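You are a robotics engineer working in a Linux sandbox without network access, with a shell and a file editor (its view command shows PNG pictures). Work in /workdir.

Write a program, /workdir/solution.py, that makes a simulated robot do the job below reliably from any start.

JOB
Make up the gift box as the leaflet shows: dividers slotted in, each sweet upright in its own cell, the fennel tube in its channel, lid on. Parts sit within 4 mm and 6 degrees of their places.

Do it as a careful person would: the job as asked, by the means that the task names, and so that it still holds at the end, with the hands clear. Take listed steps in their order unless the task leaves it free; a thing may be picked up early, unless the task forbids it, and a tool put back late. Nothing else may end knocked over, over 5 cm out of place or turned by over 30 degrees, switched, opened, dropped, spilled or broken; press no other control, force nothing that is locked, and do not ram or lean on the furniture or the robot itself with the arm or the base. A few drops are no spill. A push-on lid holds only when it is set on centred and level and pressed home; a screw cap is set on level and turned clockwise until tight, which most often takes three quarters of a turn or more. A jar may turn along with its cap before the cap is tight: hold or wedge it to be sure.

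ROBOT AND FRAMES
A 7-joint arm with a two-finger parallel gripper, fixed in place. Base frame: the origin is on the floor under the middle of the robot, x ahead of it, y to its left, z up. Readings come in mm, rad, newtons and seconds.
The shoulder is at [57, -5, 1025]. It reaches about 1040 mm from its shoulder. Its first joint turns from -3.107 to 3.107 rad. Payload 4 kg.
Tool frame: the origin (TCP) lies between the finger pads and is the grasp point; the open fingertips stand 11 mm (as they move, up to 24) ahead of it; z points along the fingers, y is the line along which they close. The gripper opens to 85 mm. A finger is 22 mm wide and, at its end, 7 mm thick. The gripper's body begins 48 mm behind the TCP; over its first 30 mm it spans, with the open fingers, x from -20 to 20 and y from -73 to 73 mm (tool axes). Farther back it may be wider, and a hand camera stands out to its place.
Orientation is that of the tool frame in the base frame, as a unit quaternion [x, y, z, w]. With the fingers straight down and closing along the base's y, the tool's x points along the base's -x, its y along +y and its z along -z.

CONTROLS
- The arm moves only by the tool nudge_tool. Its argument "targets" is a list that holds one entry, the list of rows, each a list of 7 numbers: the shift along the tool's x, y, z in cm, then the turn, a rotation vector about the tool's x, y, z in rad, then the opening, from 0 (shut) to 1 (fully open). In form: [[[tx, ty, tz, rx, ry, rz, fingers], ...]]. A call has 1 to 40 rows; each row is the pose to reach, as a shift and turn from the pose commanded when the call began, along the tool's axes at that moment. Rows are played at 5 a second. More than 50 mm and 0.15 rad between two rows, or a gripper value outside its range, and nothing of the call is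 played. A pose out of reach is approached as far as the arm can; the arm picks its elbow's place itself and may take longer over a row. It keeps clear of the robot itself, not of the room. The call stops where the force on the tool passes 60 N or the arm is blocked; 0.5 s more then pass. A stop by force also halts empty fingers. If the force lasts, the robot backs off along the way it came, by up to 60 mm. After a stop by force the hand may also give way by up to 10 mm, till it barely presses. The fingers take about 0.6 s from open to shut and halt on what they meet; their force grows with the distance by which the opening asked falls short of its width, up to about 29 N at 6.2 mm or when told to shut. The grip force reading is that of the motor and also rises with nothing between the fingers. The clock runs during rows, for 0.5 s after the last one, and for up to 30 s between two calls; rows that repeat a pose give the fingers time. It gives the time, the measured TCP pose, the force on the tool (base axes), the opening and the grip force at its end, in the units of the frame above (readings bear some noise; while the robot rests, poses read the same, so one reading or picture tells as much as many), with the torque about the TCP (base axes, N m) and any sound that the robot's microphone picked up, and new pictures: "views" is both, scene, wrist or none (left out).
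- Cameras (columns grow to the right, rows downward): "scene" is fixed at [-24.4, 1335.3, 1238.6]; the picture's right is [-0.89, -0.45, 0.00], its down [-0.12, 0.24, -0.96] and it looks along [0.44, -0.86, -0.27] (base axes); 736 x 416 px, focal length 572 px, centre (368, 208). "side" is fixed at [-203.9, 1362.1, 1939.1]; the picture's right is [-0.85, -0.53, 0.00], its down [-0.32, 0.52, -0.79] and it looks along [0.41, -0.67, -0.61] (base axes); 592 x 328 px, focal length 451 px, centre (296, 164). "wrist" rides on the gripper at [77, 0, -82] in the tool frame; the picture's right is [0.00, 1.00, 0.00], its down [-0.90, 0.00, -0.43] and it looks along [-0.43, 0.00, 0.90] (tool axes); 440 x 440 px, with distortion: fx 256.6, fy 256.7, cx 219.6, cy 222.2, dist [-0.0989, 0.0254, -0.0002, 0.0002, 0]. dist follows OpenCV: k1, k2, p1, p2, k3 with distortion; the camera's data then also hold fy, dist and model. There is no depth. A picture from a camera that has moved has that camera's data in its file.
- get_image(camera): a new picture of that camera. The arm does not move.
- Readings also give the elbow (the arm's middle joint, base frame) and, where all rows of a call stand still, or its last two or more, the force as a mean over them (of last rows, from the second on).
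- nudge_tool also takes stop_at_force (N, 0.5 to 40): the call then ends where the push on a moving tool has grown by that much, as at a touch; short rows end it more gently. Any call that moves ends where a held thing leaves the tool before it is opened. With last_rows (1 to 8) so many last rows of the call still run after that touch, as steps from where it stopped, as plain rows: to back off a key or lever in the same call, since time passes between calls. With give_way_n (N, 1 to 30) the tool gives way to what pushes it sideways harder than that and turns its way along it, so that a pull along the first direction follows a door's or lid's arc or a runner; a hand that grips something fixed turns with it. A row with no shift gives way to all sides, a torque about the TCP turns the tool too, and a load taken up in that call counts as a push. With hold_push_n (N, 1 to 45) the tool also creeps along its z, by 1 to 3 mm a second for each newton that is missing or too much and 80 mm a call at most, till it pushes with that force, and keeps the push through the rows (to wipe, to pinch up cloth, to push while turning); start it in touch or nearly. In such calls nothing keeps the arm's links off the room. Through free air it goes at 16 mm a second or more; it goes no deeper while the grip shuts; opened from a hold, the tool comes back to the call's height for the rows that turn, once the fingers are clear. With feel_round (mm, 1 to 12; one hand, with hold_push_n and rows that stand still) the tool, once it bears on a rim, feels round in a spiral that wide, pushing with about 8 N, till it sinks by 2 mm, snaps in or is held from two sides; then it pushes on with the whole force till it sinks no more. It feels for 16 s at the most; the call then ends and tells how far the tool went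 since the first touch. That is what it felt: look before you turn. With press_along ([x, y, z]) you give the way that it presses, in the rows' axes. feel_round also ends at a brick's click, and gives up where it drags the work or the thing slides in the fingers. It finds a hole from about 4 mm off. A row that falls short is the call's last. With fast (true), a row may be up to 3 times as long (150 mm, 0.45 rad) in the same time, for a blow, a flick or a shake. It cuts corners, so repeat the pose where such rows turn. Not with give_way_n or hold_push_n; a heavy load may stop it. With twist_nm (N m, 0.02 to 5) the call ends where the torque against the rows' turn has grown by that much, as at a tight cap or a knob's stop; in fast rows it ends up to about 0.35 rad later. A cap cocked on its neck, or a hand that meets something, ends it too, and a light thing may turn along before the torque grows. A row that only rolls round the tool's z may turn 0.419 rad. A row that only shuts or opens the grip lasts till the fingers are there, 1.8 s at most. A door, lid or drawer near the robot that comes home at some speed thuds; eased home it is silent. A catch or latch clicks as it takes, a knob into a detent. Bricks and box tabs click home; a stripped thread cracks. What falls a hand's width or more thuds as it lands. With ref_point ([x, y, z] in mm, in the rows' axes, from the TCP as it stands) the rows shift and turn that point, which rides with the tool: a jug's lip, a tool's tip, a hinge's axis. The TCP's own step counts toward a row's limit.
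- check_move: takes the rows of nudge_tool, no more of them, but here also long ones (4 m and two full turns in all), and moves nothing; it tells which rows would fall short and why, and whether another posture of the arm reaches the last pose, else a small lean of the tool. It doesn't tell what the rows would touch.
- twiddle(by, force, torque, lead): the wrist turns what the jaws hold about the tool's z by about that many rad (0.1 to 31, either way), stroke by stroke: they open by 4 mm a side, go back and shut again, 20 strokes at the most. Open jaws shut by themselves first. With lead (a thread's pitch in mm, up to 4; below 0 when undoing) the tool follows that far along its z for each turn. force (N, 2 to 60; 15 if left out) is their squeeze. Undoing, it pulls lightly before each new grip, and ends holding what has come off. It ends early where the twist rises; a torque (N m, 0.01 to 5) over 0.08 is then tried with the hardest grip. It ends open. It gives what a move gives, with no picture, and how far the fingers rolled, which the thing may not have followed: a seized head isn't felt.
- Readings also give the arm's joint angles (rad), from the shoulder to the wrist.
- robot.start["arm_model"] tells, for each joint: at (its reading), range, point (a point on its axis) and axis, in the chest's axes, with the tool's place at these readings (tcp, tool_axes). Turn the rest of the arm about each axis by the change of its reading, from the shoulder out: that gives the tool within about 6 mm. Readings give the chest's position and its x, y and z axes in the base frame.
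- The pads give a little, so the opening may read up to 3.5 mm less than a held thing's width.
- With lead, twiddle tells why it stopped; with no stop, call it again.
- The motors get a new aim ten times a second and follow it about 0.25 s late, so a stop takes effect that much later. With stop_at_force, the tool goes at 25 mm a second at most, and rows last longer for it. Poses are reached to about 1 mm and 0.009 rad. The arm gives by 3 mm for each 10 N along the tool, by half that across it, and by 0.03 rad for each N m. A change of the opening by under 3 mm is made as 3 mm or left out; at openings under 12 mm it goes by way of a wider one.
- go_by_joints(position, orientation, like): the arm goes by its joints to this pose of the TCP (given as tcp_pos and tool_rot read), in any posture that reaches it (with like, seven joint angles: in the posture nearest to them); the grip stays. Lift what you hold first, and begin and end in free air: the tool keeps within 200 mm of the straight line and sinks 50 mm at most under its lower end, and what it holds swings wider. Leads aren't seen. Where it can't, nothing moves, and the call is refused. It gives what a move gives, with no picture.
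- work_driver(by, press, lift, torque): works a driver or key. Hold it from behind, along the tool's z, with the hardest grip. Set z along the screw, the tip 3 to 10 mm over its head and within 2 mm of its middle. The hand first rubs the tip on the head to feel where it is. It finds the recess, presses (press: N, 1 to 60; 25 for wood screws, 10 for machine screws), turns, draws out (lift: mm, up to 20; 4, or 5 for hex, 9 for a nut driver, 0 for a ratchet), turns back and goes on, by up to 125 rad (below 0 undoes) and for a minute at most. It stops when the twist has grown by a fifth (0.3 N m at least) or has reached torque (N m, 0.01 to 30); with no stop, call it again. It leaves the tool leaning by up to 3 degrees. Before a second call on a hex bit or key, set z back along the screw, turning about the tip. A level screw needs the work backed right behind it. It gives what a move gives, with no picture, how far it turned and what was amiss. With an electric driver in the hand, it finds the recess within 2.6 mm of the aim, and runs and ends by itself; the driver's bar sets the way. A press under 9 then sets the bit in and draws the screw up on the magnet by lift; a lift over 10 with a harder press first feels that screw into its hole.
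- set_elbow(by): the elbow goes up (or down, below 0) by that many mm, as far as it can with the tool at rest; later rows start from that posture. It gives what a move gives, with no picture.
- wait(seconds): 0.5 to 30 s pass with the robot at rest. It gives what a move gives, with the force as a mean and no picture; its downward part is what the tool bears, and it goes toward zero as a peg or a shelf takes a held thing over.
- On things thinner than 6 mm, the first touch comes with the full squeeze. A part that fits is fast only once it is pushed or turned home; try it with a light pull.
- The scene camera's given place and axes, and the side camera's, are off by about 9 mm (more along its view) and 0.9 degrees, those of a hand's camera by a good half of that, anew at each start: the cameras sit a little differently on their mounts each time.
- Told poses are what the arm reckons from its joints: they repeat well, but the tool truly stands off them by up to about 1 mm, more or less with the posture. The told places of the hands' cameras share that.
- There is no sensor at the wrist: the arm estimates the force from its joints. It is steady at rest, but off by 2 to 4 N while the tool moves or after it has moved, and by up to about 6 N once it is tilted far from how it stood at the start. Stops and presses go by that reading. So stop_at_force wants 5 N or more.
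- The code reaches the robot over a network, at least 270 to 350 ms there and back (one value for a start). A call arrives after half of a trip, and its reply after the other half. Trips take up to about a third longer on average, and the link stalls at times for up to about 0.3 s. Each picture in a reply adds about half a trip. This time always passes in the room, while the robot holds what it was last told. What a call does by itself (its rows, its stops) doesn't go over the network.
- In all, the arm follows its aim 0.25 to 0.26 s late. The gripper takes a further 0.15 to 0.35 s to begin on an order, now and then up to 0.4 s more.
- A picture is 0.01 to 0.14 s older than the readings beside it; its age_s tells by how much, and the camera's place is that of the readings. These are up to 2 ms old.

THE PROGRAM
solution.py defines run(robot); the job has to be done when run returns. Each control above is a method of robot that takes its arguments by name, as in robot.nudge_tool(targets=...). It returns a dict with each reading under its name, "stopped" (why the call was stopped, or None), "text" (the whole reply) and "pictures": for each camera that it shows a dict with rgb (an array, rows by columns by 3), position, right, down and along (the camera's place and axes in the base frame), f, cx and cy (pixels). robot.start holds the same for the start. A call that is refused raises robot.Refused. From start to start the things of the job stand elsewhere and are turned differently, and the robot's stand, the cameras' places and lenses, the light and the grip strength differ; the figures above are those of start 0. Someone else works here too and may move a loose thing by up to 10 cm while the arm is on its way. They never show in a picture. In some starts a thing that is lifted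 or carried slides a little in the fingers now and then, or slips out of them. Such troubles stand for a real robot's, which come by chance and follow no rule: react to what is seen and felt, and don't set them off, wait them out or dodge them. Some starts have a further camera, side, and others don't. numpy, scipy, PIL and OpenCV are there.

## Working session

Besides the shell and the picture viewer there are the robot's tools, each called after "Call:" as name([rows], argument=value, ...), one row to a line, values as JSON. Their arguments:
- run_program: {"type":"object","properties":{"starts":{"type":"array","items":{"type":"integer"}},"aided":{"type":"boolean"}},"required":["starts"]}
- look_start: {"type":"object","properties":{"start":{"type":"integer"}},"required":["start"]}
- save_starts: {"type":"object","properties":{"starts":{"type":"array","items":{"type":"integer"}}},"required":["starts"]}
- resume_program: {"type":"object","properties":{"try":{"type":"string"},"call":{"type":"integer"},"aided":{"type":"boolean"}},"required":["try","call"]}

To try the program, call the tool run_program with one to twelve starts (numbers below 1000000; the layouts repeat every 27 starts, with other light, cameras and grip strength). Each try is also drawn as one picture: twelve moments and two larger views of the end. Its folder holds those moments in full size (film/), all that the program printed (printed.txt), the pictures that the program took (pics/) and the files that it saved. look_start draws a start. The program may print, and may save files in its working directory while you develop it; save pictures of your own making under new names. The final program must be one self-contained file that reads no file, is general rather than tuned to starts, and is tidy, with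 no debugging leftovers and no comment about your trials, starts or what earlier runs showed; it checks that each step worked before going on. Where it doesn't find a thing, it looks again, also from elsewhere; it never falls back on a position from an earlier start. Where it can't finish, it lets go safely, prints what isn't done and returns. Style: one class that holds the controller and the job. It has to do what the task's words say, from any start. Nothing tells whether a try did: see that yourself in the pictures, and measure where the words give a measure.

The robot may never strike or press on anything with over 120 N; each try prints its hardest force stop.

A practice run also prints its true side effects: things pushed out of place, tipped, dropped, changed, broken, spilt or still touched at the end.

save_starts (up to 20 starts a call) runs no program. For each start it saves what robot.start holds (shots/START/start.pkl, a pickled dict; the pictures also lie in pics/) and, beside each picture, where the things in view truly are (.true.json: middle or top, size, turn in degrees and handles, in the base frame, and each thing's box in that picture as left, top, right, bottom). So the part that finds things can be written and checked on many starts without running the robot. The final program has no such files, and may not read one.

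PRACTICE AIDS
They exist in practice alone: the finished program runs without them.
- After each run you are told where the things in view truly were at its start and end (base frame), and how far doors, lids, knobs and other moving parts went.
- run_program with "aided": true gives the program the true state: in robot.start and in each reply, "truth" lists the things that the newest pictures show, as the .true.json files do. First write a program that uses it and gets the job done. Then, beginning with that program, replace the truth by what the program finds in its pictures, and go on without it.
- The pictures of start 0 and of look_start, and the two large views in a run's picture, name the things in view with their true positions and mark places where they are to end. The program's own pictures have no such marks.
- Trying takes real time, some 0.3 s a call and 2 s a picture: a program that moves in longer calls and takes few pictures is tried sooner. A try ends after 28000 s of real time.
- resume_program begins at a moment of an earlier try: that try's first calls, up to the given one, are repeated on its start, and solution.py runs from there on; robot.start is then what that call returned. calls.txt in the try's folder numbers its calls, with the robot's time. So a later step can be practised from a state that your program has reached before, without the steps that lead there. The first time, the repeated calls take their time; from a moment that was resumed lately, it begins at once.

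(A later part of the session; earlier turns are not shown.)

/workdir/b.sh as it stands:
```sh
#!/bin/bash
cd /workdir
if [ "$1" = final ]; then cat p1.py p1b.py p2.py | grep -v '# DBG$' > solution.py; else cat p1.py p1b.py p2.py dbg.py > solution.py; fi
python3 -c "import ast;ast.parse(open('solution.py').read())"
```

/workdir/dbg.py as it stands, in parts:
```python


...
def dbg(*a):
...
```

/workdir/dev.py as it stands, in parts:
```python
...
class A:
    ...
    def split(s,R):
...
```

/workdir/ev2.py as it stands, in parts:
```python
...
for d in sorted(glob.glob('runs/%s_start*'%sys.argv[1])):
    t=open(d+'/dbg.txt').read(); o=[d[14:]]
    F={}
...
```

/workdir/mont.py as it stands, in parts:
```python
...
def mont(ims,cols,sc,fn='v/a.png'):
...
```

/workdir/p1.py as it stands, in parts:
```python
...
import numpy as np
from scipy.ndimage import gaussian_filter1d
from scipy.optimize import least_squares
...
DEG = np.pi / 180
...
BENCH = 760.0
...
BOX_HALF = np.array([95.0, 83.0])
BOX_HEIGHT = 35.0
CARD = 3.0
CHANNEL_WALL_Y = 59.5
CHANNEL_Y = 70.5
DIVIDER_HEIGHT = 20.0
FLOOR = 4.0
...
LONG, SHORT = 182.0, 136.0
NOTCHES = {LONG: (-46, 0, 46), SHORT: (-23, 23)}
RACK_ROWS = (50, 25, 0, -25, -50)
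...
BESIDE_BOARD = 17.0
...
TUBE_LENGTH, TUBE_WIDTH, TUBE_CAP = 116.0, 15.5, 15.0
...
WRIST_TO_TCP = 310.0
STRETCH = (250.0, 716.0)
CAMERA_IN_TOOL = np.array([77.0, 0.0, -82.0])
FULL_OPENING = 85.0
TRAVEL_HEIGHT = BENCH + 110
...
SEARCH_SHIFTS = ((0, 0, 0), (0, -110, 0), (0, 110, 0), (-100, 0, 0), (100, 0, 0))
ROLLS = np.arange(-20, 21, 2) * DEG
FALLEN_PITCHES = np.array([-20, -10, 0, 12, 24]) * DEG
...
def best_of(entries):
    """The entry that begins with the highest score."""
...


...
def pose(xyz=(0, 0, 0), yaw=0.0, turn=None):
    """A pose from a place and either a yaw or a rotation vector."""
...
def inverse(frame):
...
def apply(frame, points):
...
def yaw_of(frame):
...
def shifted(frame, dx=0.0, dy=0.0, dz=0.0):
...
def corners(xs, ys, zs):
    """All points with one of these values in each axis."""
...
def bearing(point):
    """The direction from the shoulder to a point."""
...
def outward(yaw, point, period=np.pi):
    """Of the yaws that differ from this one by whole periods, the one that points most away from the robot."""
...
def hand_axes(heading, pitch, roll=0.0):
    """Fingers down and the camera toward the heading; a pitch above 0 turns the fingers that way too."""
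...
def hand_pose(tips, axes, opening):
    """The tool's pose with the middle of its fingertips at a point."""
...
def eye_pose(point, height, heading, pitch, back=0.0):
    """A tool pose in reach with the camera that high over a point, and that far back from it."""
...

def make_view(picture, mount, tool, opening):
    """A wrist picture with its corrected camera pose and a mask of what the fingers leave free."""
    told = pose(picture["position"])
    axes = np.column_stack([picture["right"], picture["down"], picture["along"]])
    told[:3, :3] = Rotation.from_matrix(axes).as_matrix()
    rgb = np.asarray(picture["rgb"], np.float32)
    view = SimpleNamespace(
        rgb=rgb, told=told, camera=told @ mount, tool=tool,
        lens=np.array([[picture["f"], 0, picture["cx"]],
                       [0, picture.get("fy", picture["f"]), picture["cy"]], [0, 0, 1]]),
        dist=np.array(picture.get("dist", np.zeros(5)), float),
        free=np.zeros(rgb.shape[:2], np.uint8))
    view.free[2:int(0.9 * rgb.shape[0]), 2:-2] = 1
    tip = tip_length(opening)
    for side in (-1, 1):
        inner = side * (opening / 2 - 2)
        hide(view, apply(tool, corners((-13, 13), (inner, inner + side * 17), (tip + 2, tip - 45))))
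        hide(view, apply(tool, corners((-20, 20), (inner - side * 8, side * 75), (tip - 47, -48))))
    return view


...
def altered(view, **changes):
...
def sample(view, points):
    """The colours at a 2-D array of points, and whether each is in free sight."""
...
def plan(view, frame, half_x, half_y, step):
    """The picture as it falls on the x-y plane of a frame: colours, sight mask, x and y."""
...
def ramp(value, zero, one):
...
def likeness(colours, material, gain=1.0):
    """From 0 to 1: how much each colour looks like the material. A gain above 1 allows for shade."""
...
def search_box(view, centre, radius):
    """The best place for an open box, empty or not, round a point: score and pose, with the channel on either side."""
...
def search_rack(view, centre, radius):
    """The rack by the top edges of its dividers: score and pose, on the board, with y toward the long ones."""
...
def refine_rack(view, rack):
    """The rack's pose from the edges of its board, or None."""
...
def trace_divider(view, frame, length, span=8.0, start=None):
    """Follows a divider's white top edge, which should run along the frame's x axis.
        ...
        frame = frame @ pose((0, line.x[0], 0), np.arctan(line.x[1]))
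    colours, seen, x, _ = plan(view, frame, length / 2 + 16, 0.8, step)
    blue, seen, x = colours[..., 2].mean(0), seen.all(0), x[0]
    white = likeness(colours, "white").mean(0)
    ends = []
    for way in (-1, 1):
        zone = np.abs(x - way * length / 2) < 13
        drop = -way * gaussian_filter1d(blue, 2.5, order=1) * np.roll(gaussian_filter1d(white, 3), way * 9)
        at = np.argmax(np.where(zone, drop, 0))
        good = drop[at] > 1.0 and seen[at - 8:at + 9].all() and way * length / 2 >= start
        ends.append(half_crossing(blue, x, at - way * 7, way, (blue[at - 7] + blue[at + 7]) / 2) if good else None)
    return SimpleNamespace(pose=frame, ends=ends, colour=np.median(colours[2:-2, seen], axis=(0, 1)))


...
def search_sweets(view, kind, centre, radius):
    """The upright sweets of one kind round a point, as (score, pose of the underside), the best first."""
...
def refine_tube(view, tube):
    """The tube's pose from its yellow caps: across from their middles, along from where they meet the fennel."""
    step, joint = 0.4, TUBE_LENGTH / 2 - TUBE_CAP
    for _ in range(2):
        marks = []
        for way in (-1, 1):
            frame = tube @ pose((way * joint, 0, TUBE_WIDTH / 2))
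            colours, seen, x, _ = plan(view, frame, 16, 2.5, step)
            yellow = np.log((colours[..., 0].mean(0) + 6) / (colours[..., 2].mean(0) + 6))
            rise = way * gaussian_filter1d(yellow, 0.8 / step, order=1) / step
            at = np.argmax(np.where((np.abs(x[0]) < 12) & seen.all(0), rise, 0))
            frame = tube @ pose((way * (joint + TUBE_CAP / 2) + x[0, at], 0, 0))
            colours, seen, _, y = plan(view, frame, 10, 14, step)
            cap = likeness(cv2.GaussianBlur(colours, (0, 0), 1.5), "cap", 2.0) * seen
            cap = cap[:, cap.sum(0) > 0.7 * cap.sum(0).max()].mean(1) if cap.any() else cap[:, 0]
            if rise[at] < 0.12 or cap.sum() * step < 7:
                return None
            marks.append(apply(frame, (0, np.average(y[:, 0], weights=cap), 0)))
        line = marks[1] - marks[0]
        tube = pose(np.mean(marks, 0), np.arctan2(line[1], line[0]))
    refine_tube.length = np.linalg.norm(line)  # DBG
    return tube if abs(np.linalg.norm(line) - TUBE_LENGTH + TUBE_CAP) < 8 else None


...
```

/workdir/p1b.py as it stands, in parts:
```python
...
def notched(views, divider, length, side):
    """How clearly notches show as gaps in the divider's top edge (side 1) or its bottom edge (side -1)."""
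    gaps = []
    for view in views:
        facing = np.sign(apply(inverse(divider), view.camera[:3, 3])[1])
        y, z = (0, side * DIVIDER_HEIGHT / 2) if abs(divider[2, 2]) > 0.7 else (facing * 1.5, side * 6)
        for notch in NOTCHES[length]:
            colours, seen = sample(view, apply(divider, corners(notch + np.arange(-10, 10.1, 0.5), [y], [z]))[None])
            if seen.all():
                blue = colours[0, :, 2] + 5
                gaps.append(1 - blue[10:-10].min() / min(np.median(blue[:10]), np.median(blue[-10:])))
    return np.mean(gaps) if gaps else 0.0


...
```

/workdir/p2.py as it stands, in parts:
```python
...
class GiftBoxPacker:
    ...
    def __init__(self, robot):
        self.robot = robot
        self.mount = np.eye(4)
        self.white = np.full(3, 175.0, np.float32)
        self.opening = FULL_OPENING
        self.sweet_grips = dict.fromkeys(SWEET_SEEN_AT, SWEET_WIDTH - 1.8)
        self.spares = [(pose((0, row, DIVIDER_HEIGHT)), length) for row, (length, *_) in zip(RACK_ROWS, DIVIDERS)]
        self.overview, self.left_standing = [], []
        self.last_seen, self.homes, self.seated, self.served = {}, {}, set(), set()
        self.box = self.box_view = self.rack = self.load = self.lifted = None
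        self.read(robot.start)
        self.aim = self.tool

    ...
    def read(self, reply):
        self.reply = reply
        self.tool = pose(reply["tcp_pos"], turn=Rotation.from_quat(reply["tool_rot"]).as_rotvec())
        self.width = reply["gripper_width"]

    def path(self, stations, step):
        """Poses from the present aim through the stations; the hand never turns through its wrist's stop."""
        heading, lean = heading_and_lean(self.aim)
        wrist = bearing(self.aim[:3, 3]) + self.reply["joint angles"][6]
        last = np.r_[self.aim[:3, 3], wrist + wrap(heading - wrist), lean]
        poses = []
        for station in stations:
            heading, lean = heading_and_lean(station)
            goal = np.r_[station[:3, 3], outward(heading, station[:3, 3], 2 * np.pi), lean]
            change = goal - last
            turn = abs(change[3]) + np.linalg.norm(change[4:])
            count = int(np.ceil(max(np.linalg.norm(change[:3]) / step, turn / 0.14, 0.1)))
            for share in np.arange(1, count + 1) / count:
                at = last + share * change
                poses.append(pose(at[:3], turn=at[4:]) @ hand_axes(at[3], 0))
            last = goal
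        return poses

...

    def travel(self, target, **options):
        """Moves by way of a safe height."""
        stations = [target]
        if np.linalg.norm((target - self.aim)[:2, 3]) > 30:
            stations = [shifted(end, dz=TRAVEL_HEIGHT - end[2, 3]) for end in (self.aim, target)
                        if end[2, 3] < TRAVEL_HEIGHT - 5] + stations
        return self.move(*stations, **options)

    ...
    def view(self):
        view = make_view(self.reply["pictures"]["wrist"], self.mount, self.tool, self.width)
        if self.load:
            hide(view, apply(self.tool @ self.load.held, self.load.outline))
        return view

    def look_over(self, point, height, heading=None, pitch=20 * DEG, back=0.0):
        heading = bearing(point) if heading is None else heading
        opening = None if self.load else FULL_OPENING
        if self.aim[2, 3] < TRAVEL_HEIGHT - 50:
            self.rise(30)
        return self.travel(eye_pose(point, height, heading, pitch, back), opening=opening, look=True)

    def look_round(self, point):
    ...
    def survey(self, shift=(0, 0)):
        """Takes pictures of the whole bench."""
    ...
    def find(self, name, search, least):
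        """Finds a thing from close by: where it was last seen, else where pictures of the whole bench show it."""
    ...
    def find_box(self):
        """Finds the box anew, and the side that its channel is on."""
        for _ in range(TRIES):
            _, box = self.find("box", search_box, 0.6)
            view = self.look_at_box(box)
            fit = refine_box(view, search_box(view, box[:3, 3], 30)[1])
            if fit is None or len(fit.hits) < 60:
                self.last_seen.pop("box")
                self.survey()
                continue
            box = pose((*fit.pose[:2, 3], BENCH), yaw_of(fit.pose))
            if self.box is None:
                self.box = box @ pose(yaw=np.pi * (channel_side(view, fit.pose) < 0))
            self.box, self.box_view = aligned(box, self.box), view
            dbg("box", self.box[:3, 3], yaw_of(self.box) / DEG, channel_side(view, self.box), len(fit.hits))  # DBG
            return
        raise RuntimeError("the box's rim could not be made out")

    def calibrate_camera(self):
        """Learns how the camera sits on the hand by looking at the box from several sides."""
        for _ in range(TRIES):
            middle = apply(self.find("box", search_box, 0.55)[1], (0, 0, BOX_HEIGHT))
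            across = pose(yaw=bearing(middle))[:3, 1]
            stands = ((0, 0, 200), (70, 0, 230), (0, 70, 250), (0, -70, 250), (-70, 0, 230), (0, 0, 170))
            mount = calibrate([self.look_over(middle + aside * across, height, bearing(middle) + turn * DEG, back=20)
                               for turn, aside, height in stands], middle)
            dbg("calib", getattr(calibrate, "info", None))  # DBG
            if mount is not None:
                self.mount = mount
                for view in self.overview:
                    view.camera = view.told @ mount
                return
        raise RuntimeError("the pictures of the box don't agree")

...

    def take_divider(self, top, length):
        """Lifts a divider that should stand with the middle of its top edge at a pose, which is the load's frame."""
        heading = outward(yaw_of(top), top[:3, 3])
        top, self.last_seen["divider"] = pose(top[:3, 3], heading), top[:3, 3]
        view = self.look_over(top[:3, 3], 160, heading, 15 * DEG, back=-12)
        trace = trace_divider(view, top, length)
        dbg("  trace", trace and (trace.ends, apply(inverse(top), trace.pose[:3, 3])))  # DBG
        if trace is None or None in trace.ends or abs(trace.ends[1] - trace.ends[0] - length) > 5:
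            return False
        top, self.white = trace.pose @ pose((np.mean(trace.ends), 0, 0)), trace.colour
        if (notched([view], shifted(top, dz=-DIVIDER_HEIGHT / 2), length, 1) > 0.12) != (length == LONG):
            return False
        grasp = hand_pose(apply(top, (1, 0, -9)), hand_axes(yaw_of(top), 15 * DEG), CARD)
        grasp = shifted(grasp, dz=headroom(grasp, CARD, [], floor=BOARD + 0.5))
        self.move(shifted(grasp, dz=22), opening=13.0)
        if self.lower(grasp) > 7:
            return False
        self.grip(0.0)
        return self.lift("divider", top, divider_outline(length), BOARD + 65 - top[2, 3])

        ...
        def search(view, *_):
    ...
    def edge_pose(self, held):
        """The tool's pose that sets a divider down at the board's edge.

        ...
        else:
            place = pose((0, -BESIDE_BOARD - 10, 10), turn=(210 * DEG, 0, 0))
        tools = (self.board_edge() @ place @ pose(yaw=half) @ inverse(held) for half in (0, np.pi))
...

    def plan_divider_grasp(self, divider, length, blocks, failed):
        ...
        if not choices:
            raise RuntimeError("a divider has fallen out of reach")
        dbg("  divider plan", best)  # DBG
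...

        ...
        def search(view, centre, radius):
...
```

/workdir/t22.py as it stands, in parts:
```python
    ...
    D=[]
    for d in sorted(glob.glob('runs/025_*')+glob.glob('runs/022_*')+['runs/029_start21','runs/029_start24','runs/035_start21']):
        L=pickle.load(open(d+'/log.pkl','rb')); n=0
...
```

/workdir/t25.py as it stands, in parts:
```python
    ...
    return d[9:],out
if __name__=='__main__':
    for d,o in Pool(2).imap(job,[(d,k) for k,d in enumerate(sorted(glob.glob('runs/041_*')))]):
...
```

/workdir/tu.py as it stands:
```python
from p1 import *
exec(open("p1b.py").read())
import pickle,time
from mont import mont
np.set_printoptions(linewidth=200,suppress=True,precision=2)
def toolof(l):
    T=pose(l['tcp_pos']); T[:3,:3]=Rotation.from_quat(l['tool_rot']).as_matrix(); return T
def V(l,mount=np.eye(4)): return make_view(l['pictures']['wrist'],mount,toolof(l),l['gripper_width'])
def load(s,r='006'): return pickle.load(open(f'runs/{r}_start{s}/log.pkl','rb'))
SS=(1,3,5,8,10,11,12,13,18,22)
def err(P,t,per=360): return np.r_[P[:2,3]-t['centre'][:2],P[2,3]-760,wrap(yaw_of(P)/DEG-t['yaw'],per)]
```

View /workdir/v/a.png

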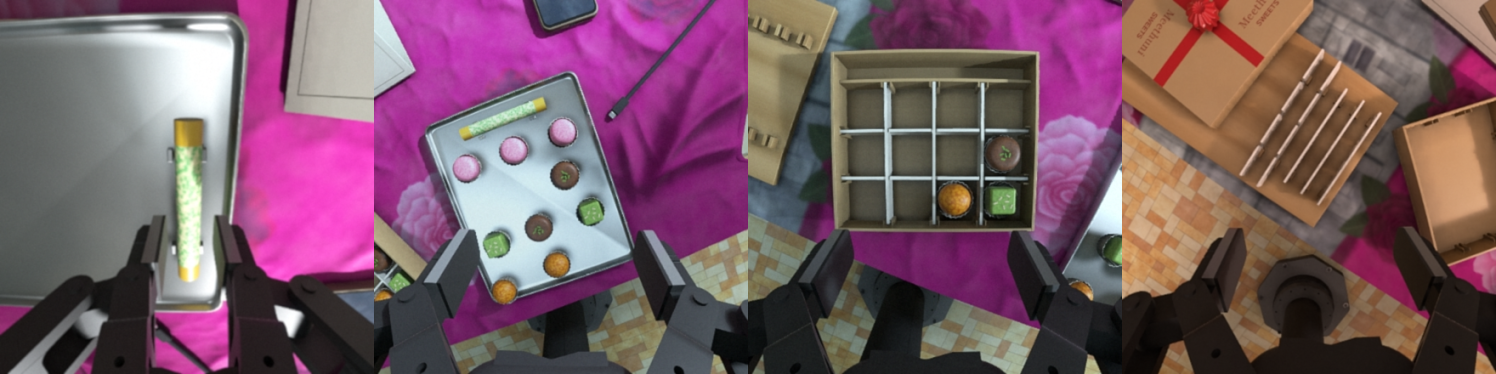

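```bash
cd /workdir && cat > t28.py <<'E'
from tu import *
import glob,re
ch=lambda m:'%.2f %.2f'%(m[0]/m[1],m[2]/m[1])
for d in sorted(glob.glob('runs/04[15]_*')+glob.glob('runs/025_*')):
    L=pickle.load(open(d+'/log.pkl','rb')); txt=open(d+'/dbg.txt').read()
    J=np.array([l['joint angles'] for l in L]); E=np.array([l['elbow'] for l in L]); T=np.array([l['tcp_pos'] for l in L])
    j1=J[:,0]-np.arctan2(T[:,1],T[:,0]-60)
    g=np.mean([L[i]['pictures']['wrist']['rgb'][405:435,185:255].reshape(-1,3).mean(0) for i in range(3)],0)
    m=re.search(r'#(\d+) find box \S+ \[([^\]]*)\] (\S+)',txt); v=V(L[int(m[1])]); P=pose((*np.array(m[2].split(),float),BENCH+4),float(m[3])*DEG)
    c=plan(v,P,60,50,2)[0].reshape(-1,3); o=np.argsort(c.sum(1)); lit=c[o[-len(o)//4:]].mean(0); dark=c[o[:len(o)//10]].mean(0)
    print(d[5:].replace('_start',' '),'grip %3.0f'%g[1],ch(g),'| card %3.0f'%lit[1],ch(lit),'| shade %3.0f'%dark[1],ch(dark),'| j1 %.1f..%.1f elbow %.0f'%(j1.min(),j1.max(),E[:,2].min()),'reach',txt.count('out of reach'))
E
python3 t28.py; grep "^#" runs/045_start1008/dbg.txt | grep -v "  box\|lower" | sed -n 5,22p | cut -c1-140
```

```text
025 14 grip  44 1.08 0.90 | card 139 1.21 0.74 | shade  76 1.21 0.74 | j1 -0.7..0.6 elbow 1236 reach 0
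025 19 grip  47 1.08 0.84 | card 148 1.17 0.75 | shade  73 1.17 0.73 | j1 -0.6..0.4 elbow 1217 reach 0
025 20 grip  25 1.05 0.95 | card 124 1.21 0.72 | shade  64 1.22 0.70 | j1 -0.9..0.0 elbow 1169 reach 0
025 21 grip  35 0.96 1.04 | card 142 1.11 0.79 | shade  84 1.11 0.78 | j1 -0.7..0.4 elbow 1275 reach 0
025 24 grip  53 1.03 0.91 | card 160 1.16 0.76 | shade  74 1.16 0.76 | j1 -0.6..0.3 elbow 1237 reach 0
025 25 grip  45 1.06 0.89 | card 134 1.17 0.75 | shade  65 1.17 0.75 | j1 -0.7..0.1 elbow 1154 reach 0
025 26 grip  76 1.17 0.70 | card 168 1.21 0.71 | shade  78 1.24 0.69 | j1 -0.7..0.7 elbow 1164 reach 0
041 1001 grip  40 1.03 1.00 | card 142 1.18 0.75 | shade  71 1.19 0.73 | j1 -1.7..0.1 elbow 1141 reach 0
041 1002 grip  63 1.12 0.75 | card 123 1.15 0.75 | shade  66 1.15 0.73 | j1 -0.5..0.2 elbow 1154 reach 0
041 1003 grip  61 1.08 0.86 | card 171 1.17 0.76 | shade  81 1.19 0.73 | j1 -0.6..1.1 elbow 1147 reach 0
041 1004 grip  58 1.15 0.76 | card 137 1.21 0.73 | shade  77 1.20 0.73 | j1 -0.4..0.7 elbow 1190 reach 0
041 1005 grip  86 1.14 0.73 | card 160 1.17 0.76 | shade  86 1.18 0.74 | j1 -0.7..0.3 elbow 1187 reach 0
041 1006 grip 110 1.14 0.75 | card 203 1.14 0.75 | shade 112 1.15 0.76 | j1 -3.1..-2.1 elbow 1063 reach 1
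041 1007 grip  35 0.98 1.06 | card 142 1.14 0.79 | shade  72 1.14 0.78 | j1 -0.6..0.2 elbow 1141 reach 0
041 1008 grip  66 1.16 0.72 | card 138 1.20 0.73 | shade  79 1.20 0.72 | j1 -0.5..0.2 elbow 1230 reach 0
045 1006 grip 110 1.14 0.75 | card 204 1.14 0.75 | shade 113 1.15 0.76 | j1 -3.1..-2.2 elbow 1043 reach 31
045 1008 grip  66 1.16 0.73 | card 138 1.20 0.73 | shade  78 1.21 0.72 | j1 -1.0..0.8 elbow 1182 reach 0
045 2007 grip  78 1.13 0.79 | card 142 1.17 0.78 | shade  80 1.17 0.78 | j1 -0.6..0.3 elbow 1160 reach 0
045 2018 grip  81 1.14 0.78 | card 203 1.19 0.71 | shade 112 1.18 0.72 | j1 -0.6..0.4 elbow 1199 reach 0
045 2025 grip  33 1.28 0.90 | card 139 1.39 0.69 | shade  74 1.41 0.68 | j1 -0.3..0.7 elbow 1287 reach 0
045 2030 grip  56 0.97 0.89 | card 156 1.05 0.80 | shade  93 1.04 0.80 | j1 -0.8..0.4 elbow 1280 reach 0
045 2034 grip  42 1.06 0.98 | card 198 1.16 0.74 | shade 105 1.20 0.76 | j1 -0.5..0.1 elbow 1144 reach 0
045 2036 grip  76 1.07 0.78 | card 168 1.14 0.74 | shade  88 1.15 0.73 | j1 -1.8..0.4 elbow 1177 reach 0
045 2041 grip  65 1.15 0.72 | card 118 1.18 0.74 | shade  68 1.19 0.73 | j1 -0.7..0.5 elbow 1186 reach 0
#12 find rack of dividers 0.97 [661.63 323.49] -6.00
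#13   trace ((-90.84 None) [-0.    0.09  0.  ])
#15 RESCUE divider [ 0.49 -0.01  0.  ]
#17 find divider 0.86 [673.53 373.64] 176.00
#20   fallen divider 0.11 [674.24 371.76 777.01] [174.9    0.07 180.  ] (-1.31 0.12)
#20   divider plan (1.64 0 13 -32.40 0 0.00 10.00 37.87)
#23   gripped 2.20 27.30
#29 !! None (heard: thud)
#31 find divider 0.21 [740.67 231.68] 76.00
#34   fallen divider -0.02 [768.73 229.31 776.74] [  82.8    21.71 -178.75] (-0.08 0.12)
#38 RESCUE divider [0.07 0.11 0.  ]
#40 find divider 0.22 [719.18 263.62] 46.00
#43   fallen divider -0.04 [741.54 279.96 786.81] [  33.76   31.22 -179.13] (0.06 0.12)
#47 RESCUE divider [-0.35 -0.22  0.  ]
#49 find divider 0.27 [539.21 372.54] 88.00
#52   fallen divider -0.05 [550.62 366.92 814.79] [  89.36   -1.03 -179.85] (0.05 0.12)
#56 RESCUE divider [0.16 0.31 0.  ]
#58 find divider 0.21 [762.69 211.58] 84.00
```

```bash
cd /workdir && python3 - <<'E'
from tu import *
import glob
R=[]
for d in glob.glob('shots/*'):
    st=pickle.load(open(d+'/start.pkl','rb')); R.append((int(d[6:]),*st['joint angles'],st['elbow'][2],*st['tcp_pos']))
R=np.array(R); o=np.argsort(R[:,1]); print(R[o[[0,1,2,3,5,10,45,-2,-1]]])
P=lambda s:pickle.load(open('runs/045_start%d/log.pkl'%s,'rb'))
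B=P(1006); 
for i in (0,1,2,3,12,100,250): print(i,B[i]['joint angles'],B[i]['elbow'])
B=P(2036); i=int(np.argmin([l['joint angles'][0]-bearing(l['tcp_pos']) for l in B]))
for i in (i-3,i,i+3): print(i,B[i]['joint angles'],B[i]['elbow'],B[i]['tcp_pos'])
A=P(1008)
mont([A[i]['pictures']['wrist']['rgb'] for i in (13,18,20)],3,1.0)
E
```

```text
[[1006.     -2.47   -0.72   -1.47    1.54   -0.72    1.66   -2.18 1338.    458.1   -71.4  1051.2 ]
 [  20.     -0.95    0.24    0.05    1.46   -0.01    1.44   -2.14 1433.1   286.9  -344.8  1082.1 ]
 [  10.     -0.93    0.37   -0.01    1.55    0.01    1.22   -2.22 1416.9   332.   -356.3  1000.2 ]
 [2026.     -0.79    0.26    0.04    1.44   -0.01    1.44   -2.32 1432.1   348.8  -304.4  1080.8 ]
 [2014.     -0.76    0.62   -1.55    1.43    0.62    1.68    2.43 1370.9   458.8    32.7  1097.7 ]
 [   5.     -0.62    0.28    0.35    1.37   -0.1     1.51   -2.18 1428.2   338.3  -329.1  1098.4 ]
 [  29.     -0.04    0.21    0.34    1.48   -0.07    1.46   -2.76 1435.2   443.6  -120.9  1089.5 ]
 [2028.      2.22   -0.75    1.37    1.52    0.75    1.74    2.38 1336.    459.7    -3.2  1083.8 ]
 [2051.      2.25   -0.75    1.39    1.62    0.74    1.66    2.29 1337.1   449.7    25.2  1059.5 ]]
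0 [-1.822, -0.302, -2.018, 1.773, -0.213, 0.813, -0.161] [79.0, 130.1, 1425.0]
1 [-2.615, -0.213, -2.042, 1.841, -0.534, 0.876, 0.806] [133.7, 60.0, 1435.2]
2 [-1.785, -0.789, -2.154, 1.023, -0.391, 1.237, -0.599] [110.0, 299.2, 1317.0]
3 [-2.55, -0.604, -2.452, 1.538, -0.592, 0.834, 0.499] [251.9, 149.0, 1368.8]
12 [-2.101, -0.806, -2.096, 1.384, -0.911, 1.052, 0.648] [203.0, 273.0, 1312.0]
100 [-2.719, -1.354, -1.663, 0.808, -1.347, 1.651, 2.047] [431.2, 179.9, 1108.8]
250 [-2.447, -1.038, -1.777, 1.503, -1.365, 1.346, 1.37] [333.1, 244.1, 1232.8]
262 [-0.019, 0.901, -0.815, 1.632, 0.826, 0.759, -0.218] [387.1, -14.0, 1290.1] [546.2, 265.5, 809.3]
265 [-1.824, 0.182, -1.876, 2.346, 0.401, 0.532, -0.386] [29.0, -64.1, 1440.0] [368.4, -14.5, 945.6]
268 [-0.234, 0.585, -0.466, 2.206, 0.976, 0.325, -1.012] [281.9, -59.1, 1377.1] [455.0, 41.4, 796.1]
```

View /workdir/v/a.png

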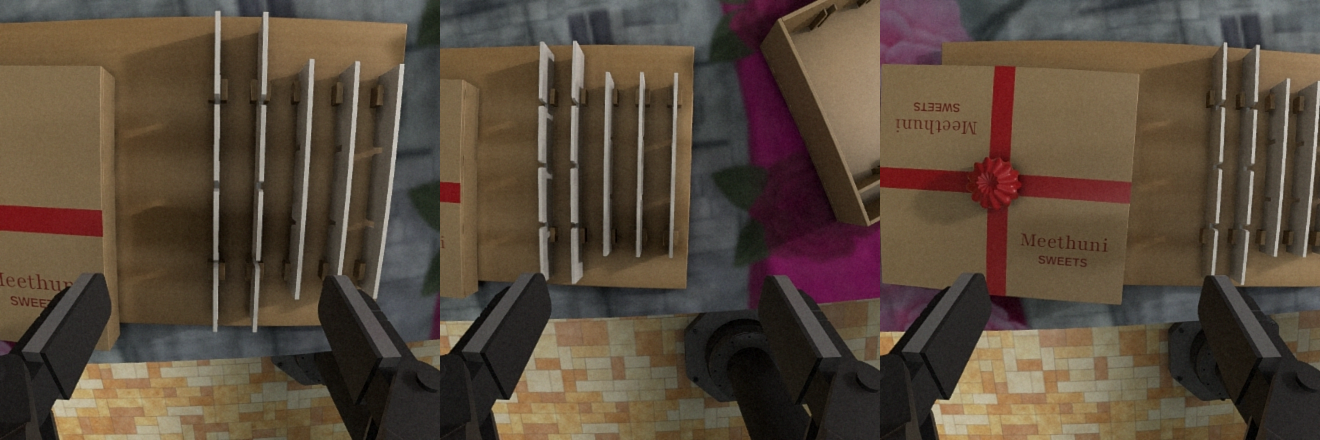

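```bash
cd /workdir && cat > ed.py <<'E'
def edit(fn,pairs):
    s=open(fn).read()
    for a,b in pairs:
        if isinstance(a,tuple):
            i=s.index(a[0]); a=s[i:s.index(a[1],i)]
        assert s.count(a)==1,a
        s=s.replace(a,b)
    open(fn,'w').write(s)
E
python3 - <<'E'
from ed import edit
edit('p1.py',[
('CARD = 3.0\n','CARD = 3.0\nCARD_TINT = np.array([1.17, 1.0, 0.745])\n'),
('ROLLS = np.arange','CASTS = np.array([(1, 1, 1), (1.12, 1, 0.92), (0.88, 1, 1.08)])\nROLLS = np.arange'),
('''def make_view(picture, mount, tool, opening):
    """A wrist picture with its corrected camera pose and a mask of what the fingers leave free."""
''','''def balanced(rgb, gains):
    """The picture with a gain on each colour, but for what is overexposed."""
    return np.minimum(rgb * gains ** ramp(rgb, 255, 235), 255).astype(np.float32)


def make_view(picture, mount, tool, opening, gains=1.0):
    """A wrist picture with its corrected colours and camera pose, and a mask of what the fingers leave free."""
'''),
('rgb = np.asarray(picture["rgb"], np.float32)','rgb = balanced(np.asarray(picture["rgb"], np.float32), gains)'),
('''        at = np.argmax(np.where(zone, drop, 0))
        good = drop[at] > 1.0 and seen[at - 8:at + 9].all() and way * length / 2 >= start
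''','''        drop = np.where(zone & minimum_filter1d(seen, 17), drop, 0)
        at = np.argmax(drop)
        good = drop[at] > 1.0 and way * length / 2 >= start
'''),
('import gaussian_filter1d','import gaussian_filter1d, minimum_filter1d'),
])
edit('p1b.py',[
(('        y, z = (0, side * DIVIDER_HEIGHT / 2) if','    return np.mean(gaps)'),'''        ys, z = ((-1, 0, 1), DIVIDER_HEIGHT / 2) if abs(divider[2, 2]) > 0.7 else ([facing * 1.5], 6)
        for notch in NOTCHES[length]:
            points = corners(notch + np.arange(-10, 10.1, 0.5), ys, [side * z]).reshape(-1, len(ys), 3)
            colours, seen = sample(view, apply(divider, points))
            if seen.all():
                blue = colours[..., 2].max(1) + 5
                gaps.append(max(0, 1 - blue[10:-10].min() / min(np.median(blue[:10]), np.median(blue[-10:]))))
''')])
edit('p2.py',[
('        self.white = np.full','        self.gains = np.ones(3)\n        self.white = np.full'),
('self.mount, self.tool, self.width)','self.mount, self.tool, self.width, self.gains)'),
('''        return self.travel(eye_pose(point, height, heading, pitch, back), opening=opening, look=True)
''','''        eye = eye_pose(point, height + max(0, self.mount[2, 3]), heading, pitch, back)
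        return self.travel(eye, opening=opening, look=True)
'''),
('''    def travel(self, target''','''    def raise_elbow(self):
        """Takes an arm that stands with its elbow to the side into its upright posture, far from the joints' stops."""
        if abs(self.reply["joint angles"][2]) > 0.9:
            tool = pose((420, 0, BENCH + 330)) @ hand_axes(0, 0)
            self.read(self.robot.go_by_joints(position=tool[:3, 3].tolist(), like=UPRIGHT_POSTURE,
                                              orientation=Rotation.from_matrix(tool[:3, :3]).as_quat().tolist()))
            self.aim = self.tool
            dbg("posture", self.reply["joint angles"], self.reply["stopped"])  # DBG

    def travel(self, target'''),
('''    def calibrate_camera(self):''','''    def balance_colours(self):
        """Learns the gains that take the colour cast off the pictures, from the card inside the box."""
        def search(view, centre, radius):
            return best_of(search_box(altered(view, rgb=balanced(view.rgb, gains)), centre, radius) for gains in CASTS)

        view, box = self.find("box", search, 0.55)
        colours, seen, _, _ = plan(view, box, *BOX_HALF - 10, 2.0)
        colours = colours[seen & (colours.max(2) < 240)] + 1
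        self.gains = CARD_TINT / np.median(colours / colours[:, 1:2], axis=0)
        dbg("gains", self.gains)  # DBG
        for view in self.overview:
            view.rgb = balanced(view.rgb, self.gains)

    def calibrate_camera(self):'''),
('''        self.survey()
        self.calibrate_camera()
''','''        self.raise_elbow()
        self.survey()
        self.balance_colours()
        self.calibrate_camera()
'''),
(('    def take_divider(self','        grasp = hand_pose(apply(top, (1, 0, -9))'),'''    def see_divider(self, top, length):
        """The pose of the middle of the top edge of a divider that stands about there, right way up; or None."""
        for height, back in ((160, -12), (190, 0), (175, -30)):
            view = self.look_over(top[:3, 3], height, yaw_of(top), 15 * DEG, back)
            trace = trace_divider(view, top, length)
            dbg("  trace", trace and (trace.ends, apply(inverse(top), trace.pose[:3, 3])))  # DBG
            if trace is None or None in trace.ends or abs(trace.ends[1] - trace.ends[0] - length) > 5:
                continue
            seen, self.white = trace.pose @ pose((np.mean(trace.ends), 0, 0)), trace.colour
            dbg("  notches", length, notched([view], shifted(seen, dz=-DIVIDER_HEIGHT / 2), length, 1))  # DBG
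            if (notched([view], shifted(seen, dz=-DIVIDER_HEIGHT / 2), length, 1) > 0.12) == (length == LONG):
                return seen
        return None

    def take_divider(self, top, length):
        """Lifts a divider that should stand with the middle of its top edge at a pose, which is the load's frame."""
        self.last_seen["divider"] = top[:3, 3]
        top = self.see_divider(pose(top[:3, 3], outward(yaw_of(top), top[:3, 3])), length)
        if top is None:
            return False
'''),
('pose((0, -BESIDE_BOARD - 10, 10), turn=(210','pose((0, -BESIDE_BOARD, 10), turn=(210'),
])
edit('p1.py',[('STRETCH = (250.0, 716.0)\n','STRETCH = (250.0, 716.0)\nUPRIGHT_POSTURE = [0.0, 0.2, 0.0, 1.5, 0.0, 1.4, 0.0]\n')])
E
cat > t29.py <<'E'
from tu import *
import glob,re
def mount(txt):
    m=re.findall(r'calib .*?\[([^\]]*)\] \[([^\]]*)\]',txt)[-1]; return pose(np.array(m[0].split(),float),turn=np.array(m[1].split(),float)*DEG)
def gains(L,txt):
    m=re.search(r'#(\d+) find box \S+ \[([^\]]*)\] (\S+)',txt); v=V(L[int(m[1])]); P=pose((*np.array(m[2].split(),float),BENCH),float(m[3])*DEG)
    c,s,_,_=plan(v,P,*BOX_HALF-10,2.0); c=c[s&(c.max(2)<240)]+1; return CARD_TINT/np.median(c/c[:,1:2],axis=0)
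def run(d):
    L=pickle.load(open(d+'/log.pkl','rb')); txt=open(d+'/dbg.txt').read(); M=mount(txt); g=gains(L,txt)
    return L,txt,g,lambda i:make_view(L[i]['pictures']['wrist'],M,toolof(L[i]),L[i]['gripper_width'],g)
if __name__=='__main__':
  for d in sorted(glob.glob('runs/04[15]_*')):
    L,txt,g,W=run(d); o=[]
    m=re.search(r'#(\d+) find rack of dividers \S+ \[([^\]]*)\]',txt)
    if m:
        n=int(m[1]); s,R=search_rack(W(n),np.array(m[2].split(),float),30); R=refine_rack(W(n),R); o.append('rack %.2f %s'%(s,R is not None))
        for (i,ln,row) in zip([int(x) for x in re.findall(r'#(\d+)   trace',txt)][:5] if R is not None and 'LOST div' not in txt else [],(LONG,LONG,SHORT,SHORT,SHORT),RACK_ROWS):
            top=R@pose((0,row,20)); top=pose(top[:3,3],outward(yaw_of(top),top[:3,3])); t=trace_divider(W(i),top,ln)
            o.append('-' if t is None or None in t.ends else '%.1f/%.2f'%(t.ends[1]-t.ends[0]-ln,notched([W(i)],shifted(t.pose@pose((np.mean(t.ends),0,0)),dz=-10),ln,1)))
    print(d[7:].replace('_start',' '),g[::2],*o)
E
python3 t29.py; python3 - <<'E'
from t29 import *
L,txt,g,W=run('runs/045_start2036'); v=altered(W(296),free=np.ones((440,440),np.uint8)); T=pose((651.89,-40.84,771.75),84.39*DEG)
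print(refine_tube(v,T) is not None)
for way in (-1,1):
    c,_,x,_=plan(v,T@pose((way*43,0,7.75)),16,2.5,2); print(np.log((c[...,0].mean(0)+6)/(c[...,2].mean(0)+6)))
    c,_,x,_=plan(v,T@pose((way*50.5,0,0)),1,10,2); print(cv2.cvtColor(c+1,cv2.COLOR_RGB2HSV)[:,0].T)
L,txt,g,W=run('runs/045_start2030'); print([round(s,2) for s,_ in search_sweets(W(221),'pink',np.array([654,-200]),160)])
print(L[0]['joint angles'],L[0]['tcp_pos'],L[0]['tool_rot'])
E
```

```text
1 1001 [0.99 1.  ] rack 0.98 True 0.7/0.59 0.4/0.59 0.4/0.01 0.5/0.00 0.5/0.00
1 1002 [1.02 1.  ] rack 0.98 True 0.5/0.55 0.4/0.52 0.4/0.03 0.5/0.03 0.4/0.01
1 1003 [1.   0.98] rack 0.97 True
1 1004 [0.97 1.02] rack 0.97 True 0.2/0.58 0.2/0.55 0.1/0.00 0.3/0.00 0.2/0.01
1 1005 [1.   0.98] rack 0.98 True 0.2/0.52 0.2/0.61 0.6/0.00 0.3/0.00 0.3/0.00
1 1006 [1.01 0.99] rack 0.97 True 0.4/0.55 0.5/0.53 0.3/0.00 0.5/0.01 0.4/0.00
1 1007 [1.03 0.95] rack 0.98 True
1 1008 [0.97 1.03]
5 1006 [1.01 0.99] rack 0.97 True 0.5/0.55 0.4/0.53 0.2/0.03 0.6/0.01 0.6/0.00
5 1008 [0.97 1.03] rack 0.97 True 0.2/0.53 0.2/0.59
5 2007 [0.99 0.96] rack 0.98 True 0.3/0.53 - - - -
5 2018 [0.98 1.04] rack 0.98 True 0.4/0.58 0.4/0.55 0.1/0.00 0.1/0.01 0.3/0.00
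5 2025 [0.84 1.07] rack 0.98 True
5 2030 [1.12 0.93] rack 0.97 True 4.5/0.55 4.4/0.50 3.4/0.01 3.4/0.00 3.3/0.01
5 2034 [0.98 1.  ] rack 0.97 True 0.5/0.56 0.5/0.53 0.5/0.00 0.6/0.01 0.6/0.01
5 2036 [1.02 1.  ] rack 0.99 True 0.2/0.47 0.2/0.59 0.4/0.00 0.4/0.01 0.3/0.01
5 2041 [0.99 1.  ] rack 0.97 True 0.5/0.49 0.7/0.53 0.5/0.02 0.5/0.01 0.6/0.01
False
[-0.01  0.07  0.2   0.26  0.26  0.26  0.27  0.27  0.17  0.05  0.03  0.03  0.03  0.04  0.05  0.04  0.04]
[[276.1   44.04  50.54  55.84  60.19  61.56  53.81  51.41  46.45  38.24 202.4 ]
 [  0.01   0.26   0.5    0.26   0.01   0.07   0.28   0.46   0.59   0.22   0.02]
 [228.95 238.23 253.88 254.04 256.01 256.55 248.64 228.16 189.57 152.41 166.01]]
[ 0.11  0.11  0.1   0.13  0.14  0.14  0.18  0.19  0.39  1.12  1.1   1.07  1.05  1.03  1.01  0.41 -0.04]
[[203.4   28.9   40.81  42.48  43.72  43.67  43.54  45.39  44.78  45.87 191.75]
 [  0.05   0.14   0.63   0.67   0.67   0.66   0.67   0.74   0.72   0.18   0.05]
 [179.31 131.24 135.81 139.24 142.42 151.05 170.72 195.7  182.59 146.79 192.97]]
[1.0, 1.0, 1.0, 0.63]
[0.511, 0.159, 0.021, 1.794, 0.272, 0.822, -0.637] [505.1, 170.3, 1042.7] [0.976, 0.001, 0.216, 0.001]
```

```bash
cd /workdir && python3 - <<'E'
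from ed import edit
edit('p1.py',[
(('            frame = tube @ pose((way * joint, 0, TUBE_WIDTH / 2))','            if rise[at] < 0.12'),'''            along, around = np.meshgrid(way * joint + np.arange(-16, 16.1, step), np.arange(-50, 51, 10) * DEG)
            skin = np.stack([along, radius * np.sin(around), radius * np.cos(around)], -1)
            colours, seen = sample(view, apply(tube, skin))
            yellow = np.log((colours[..., 0] + 6) / (colours[..., 2] + 6)).mean(0)
            rise = way * gaussian_filter1d(yellow, 0.8 / step, order=1) / step
            at = np.argmax(np.where((np.abs(along[0] - way * joint) < 12) & seen.all(0), rise, 0))
            frame = tube @ pose((along[0, at] + way * TUBE_CAP / 2, 0, 0))
            colours, seen, _, y = plan(view, frame, 10, 14, step)
            cap = likeness(cv2.GaussianBlur(colours, (0, 0), 1.5), "cap", 2.0) * seen
            cap = cv2.morphologyEx(cap, cv2.MORPH_CLOSE, np.ones((23, 1)), borderValue=0)  # over a gleam on its top
            cap = cap[:, cap.sum(0) > 0.7 * cap.sum(0).max()].mean(1) if cap.any() else cap[:, 0]
'''),
('if rise[at] < 0.12','if rise[at] < 0.08'),
('step, joint = 0.4, TUBE_LENGTH / 2 - TUBE_CAP','step, radius, joint = 0.4, TUBE_WIDTH / 2, TUBE_LENGTH / 2 - TUBE_CAP'),
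])
E
cat > t30.py <<'E'
from t29 import *
import p1_v3
for d in sorted(glob.glob('runs/04[15]_*')):
    L,txt,g,W=run(d); o=[]
    m=re.search(r'#(\d+) tube \[([^\]]*)\] (\S+)',txt)
    if not m: continue
    n=int(m[1]); T=pose(np.array(m[2].split(),float),float(m[3])*DEG)
    cases=[(W(n),T),(altered(W(n+1),free=np.ones((440,440),np.uint8)),T)]
    q=re.findall(r'#(\d+)   tube\? \[',txt)
    if q:
        b=re.findall(r'  box \(\[([^\]]*)\] (\S+)',txt[:txt.rindex('tube? [')])[-1]; P=pose((*np.array(b[0].split(),float)[:2],BENCH),float(b[1])*DEG)@pose((0,CHANNEL_Y,FLOOR+7.75)); cases.append((W(int(q[-1])),P))
    for v,P in cases:
        r=[f(v,P) for f in (p1_v3.refine_tube,refine_tube)]
        o.append('/'.join('None' if x is None else '%.1f,%.1f'%tuple(apply(inverse(P),x[:3,3])[:2]) for x in r)+' L%.1f'%refine_tube.length)
    if q: o.append('empty:%s'%refine_tube(W(int(re.findall(r'#(\d+)   box \(',txt[:m.start()])[-1])),P))
    print(d[7:].replace('_start',' '),*o,sep=' | ')
E
python3 t30.py; grep "^#" runs/045_start2007/dbg.txt | grep -v "  box\|lower" | sed -n 6,22p | cut -c1-120
```

```text
1 1001 | 0.0,-0.0/0.0,-0.0 L101.8 | 0.4,0.7/0.4,0.7 L101.8 | -0.8,-1.6/-0.8,-1.6 L101.8 | empty:None
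1 1002 | -0.0,-0.0/-0.0,-0.0 L101.8 | 0.4,-0.2/0.4,-0.2 L101.4 | -1.2,1.3/-1.0,1.3 L101.8 | empty:None
1 1003 | -0.0,-0.0/-0.2,-0.0 L101.8 | 0.4,0.5/0.4,0.5 L101.8 | 1.2,-0.4/1.2,-0.7 L101.4 | empty:None
1 1004 | 0.0,0.0/0.0,0.0 L101.8 | 0.0,1.0/0.2,1.0 L101.8 | 0.8,1.2/0.8,1.1 L101.8 | empty:None
1 1005 | 0.0,-0.0/-0.0,-0.0 L101.8 | 0.4,-0.5/0.6,-0.5 L101.8 | -1.4,-2.5/-1.2,-2.5 L101.4 | empty:None
1 1007 | -0.0,-0.0/-0.0,-0.0 L101.8 | 0.8,-0.5/0.8,-0.5 L101.8 | -0.0,-0.1/0.0,0.0 L101.8 | empty:None
5 1006 | None/0.0,-0.0 L101.4 | -0.0,0.5/0.4,0.1 L101.4
5 2007 | -0.0,-0.0/-0.0,-0.0 L101.8 | 0.0,0.4/0.0,0.4 L101.8 | 0.4,0.8/0.4,0.8 L101.8 | empty:None
5 2018 | None/-0.0,0.0 L101.8 | None/1.0,0.5 L101.8 | 0.4,-1.3/0.4,-1.3 L101.8 | empty:None
5 2034 | None/-0.0,0.0 L101.8 | 0.4,1.4/0.6,0.3 L101.8 | 0.4,-1.3/0.6,-1.3 L102.2 | empty:None
5 2036 | -0.0,0.2/-0.0,-0.0 L101.8 | None/-0.0,0.1 L101.8
5 2041 | 0.0,0.0/0.0,0.0 L101.8 | 0.8,0.4/0.8,0.4 L102.6 | 0.8,-1.0/1.0,-1.2 L102.2 | empty:None
#13   trace ((-90.87 None) [0.   0.25 0.  ])
#15 RESCUE divider [0.6  0.21 0.  ]
#17 find divider 1.16 [665.44 374.17] 174.00
#20   fallen divider 0.18 [665.78 372.91 778.61] [175.1   -0.45  -0.  ] (0.66 0.12)
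#20   divider plan (0.83 0 13 -16.20 0 0.00 10.00 37.31)
#23   gripped 2.30 23.50
#31 find divider 1.14 [545.58 328.78] 86.00
#34   fallen divider 0.21 [543.93 327.27 770.02] [85.58 -0.11  0.01] (0.62 0.12)
#35   trace ((-91.02 None) [-0.   -0.25  0.  ])
#38 find divider 1.14 [545.58 328.78] 86.00
#41   fallen divider 0.21 [544.02 327.45 770.22] [85.57  0.06  0.01] (0.64 0.12)
#42   trace ((-91.19 None) [-0.   -0.12  0.  ])
#45 find divider 1.14 [543.58 326.78] 86.00
#48   fallen divider 0.21 [544.32 327.59 769.76] [85.54  0.01 -0.  ] (0.67 0.12)
#49   trace ((-91.14 91.41) [-0.    0.34  0.  ])
#55   held ([ 0.   -0.37  0.  ] 0.13 (None 91.97))
#56   held ([ 0.   -0.14  0.  ] 0.01 (None 91.30))
```

```bash
cd /workdir && ls runs | tail -5 && ./b.sh && wc -l solution.py p1.py p1b.py p2.py && python3 -c "import ast;ast.parse(open('solution.py').read())"
```

```text
045_start2025
045_start2030
045_start2034
045_start2036
045_start2041
  2099 solution.py
   764 p1.py
   162 p1b.py
  1144 p2.py
  4169 total
```

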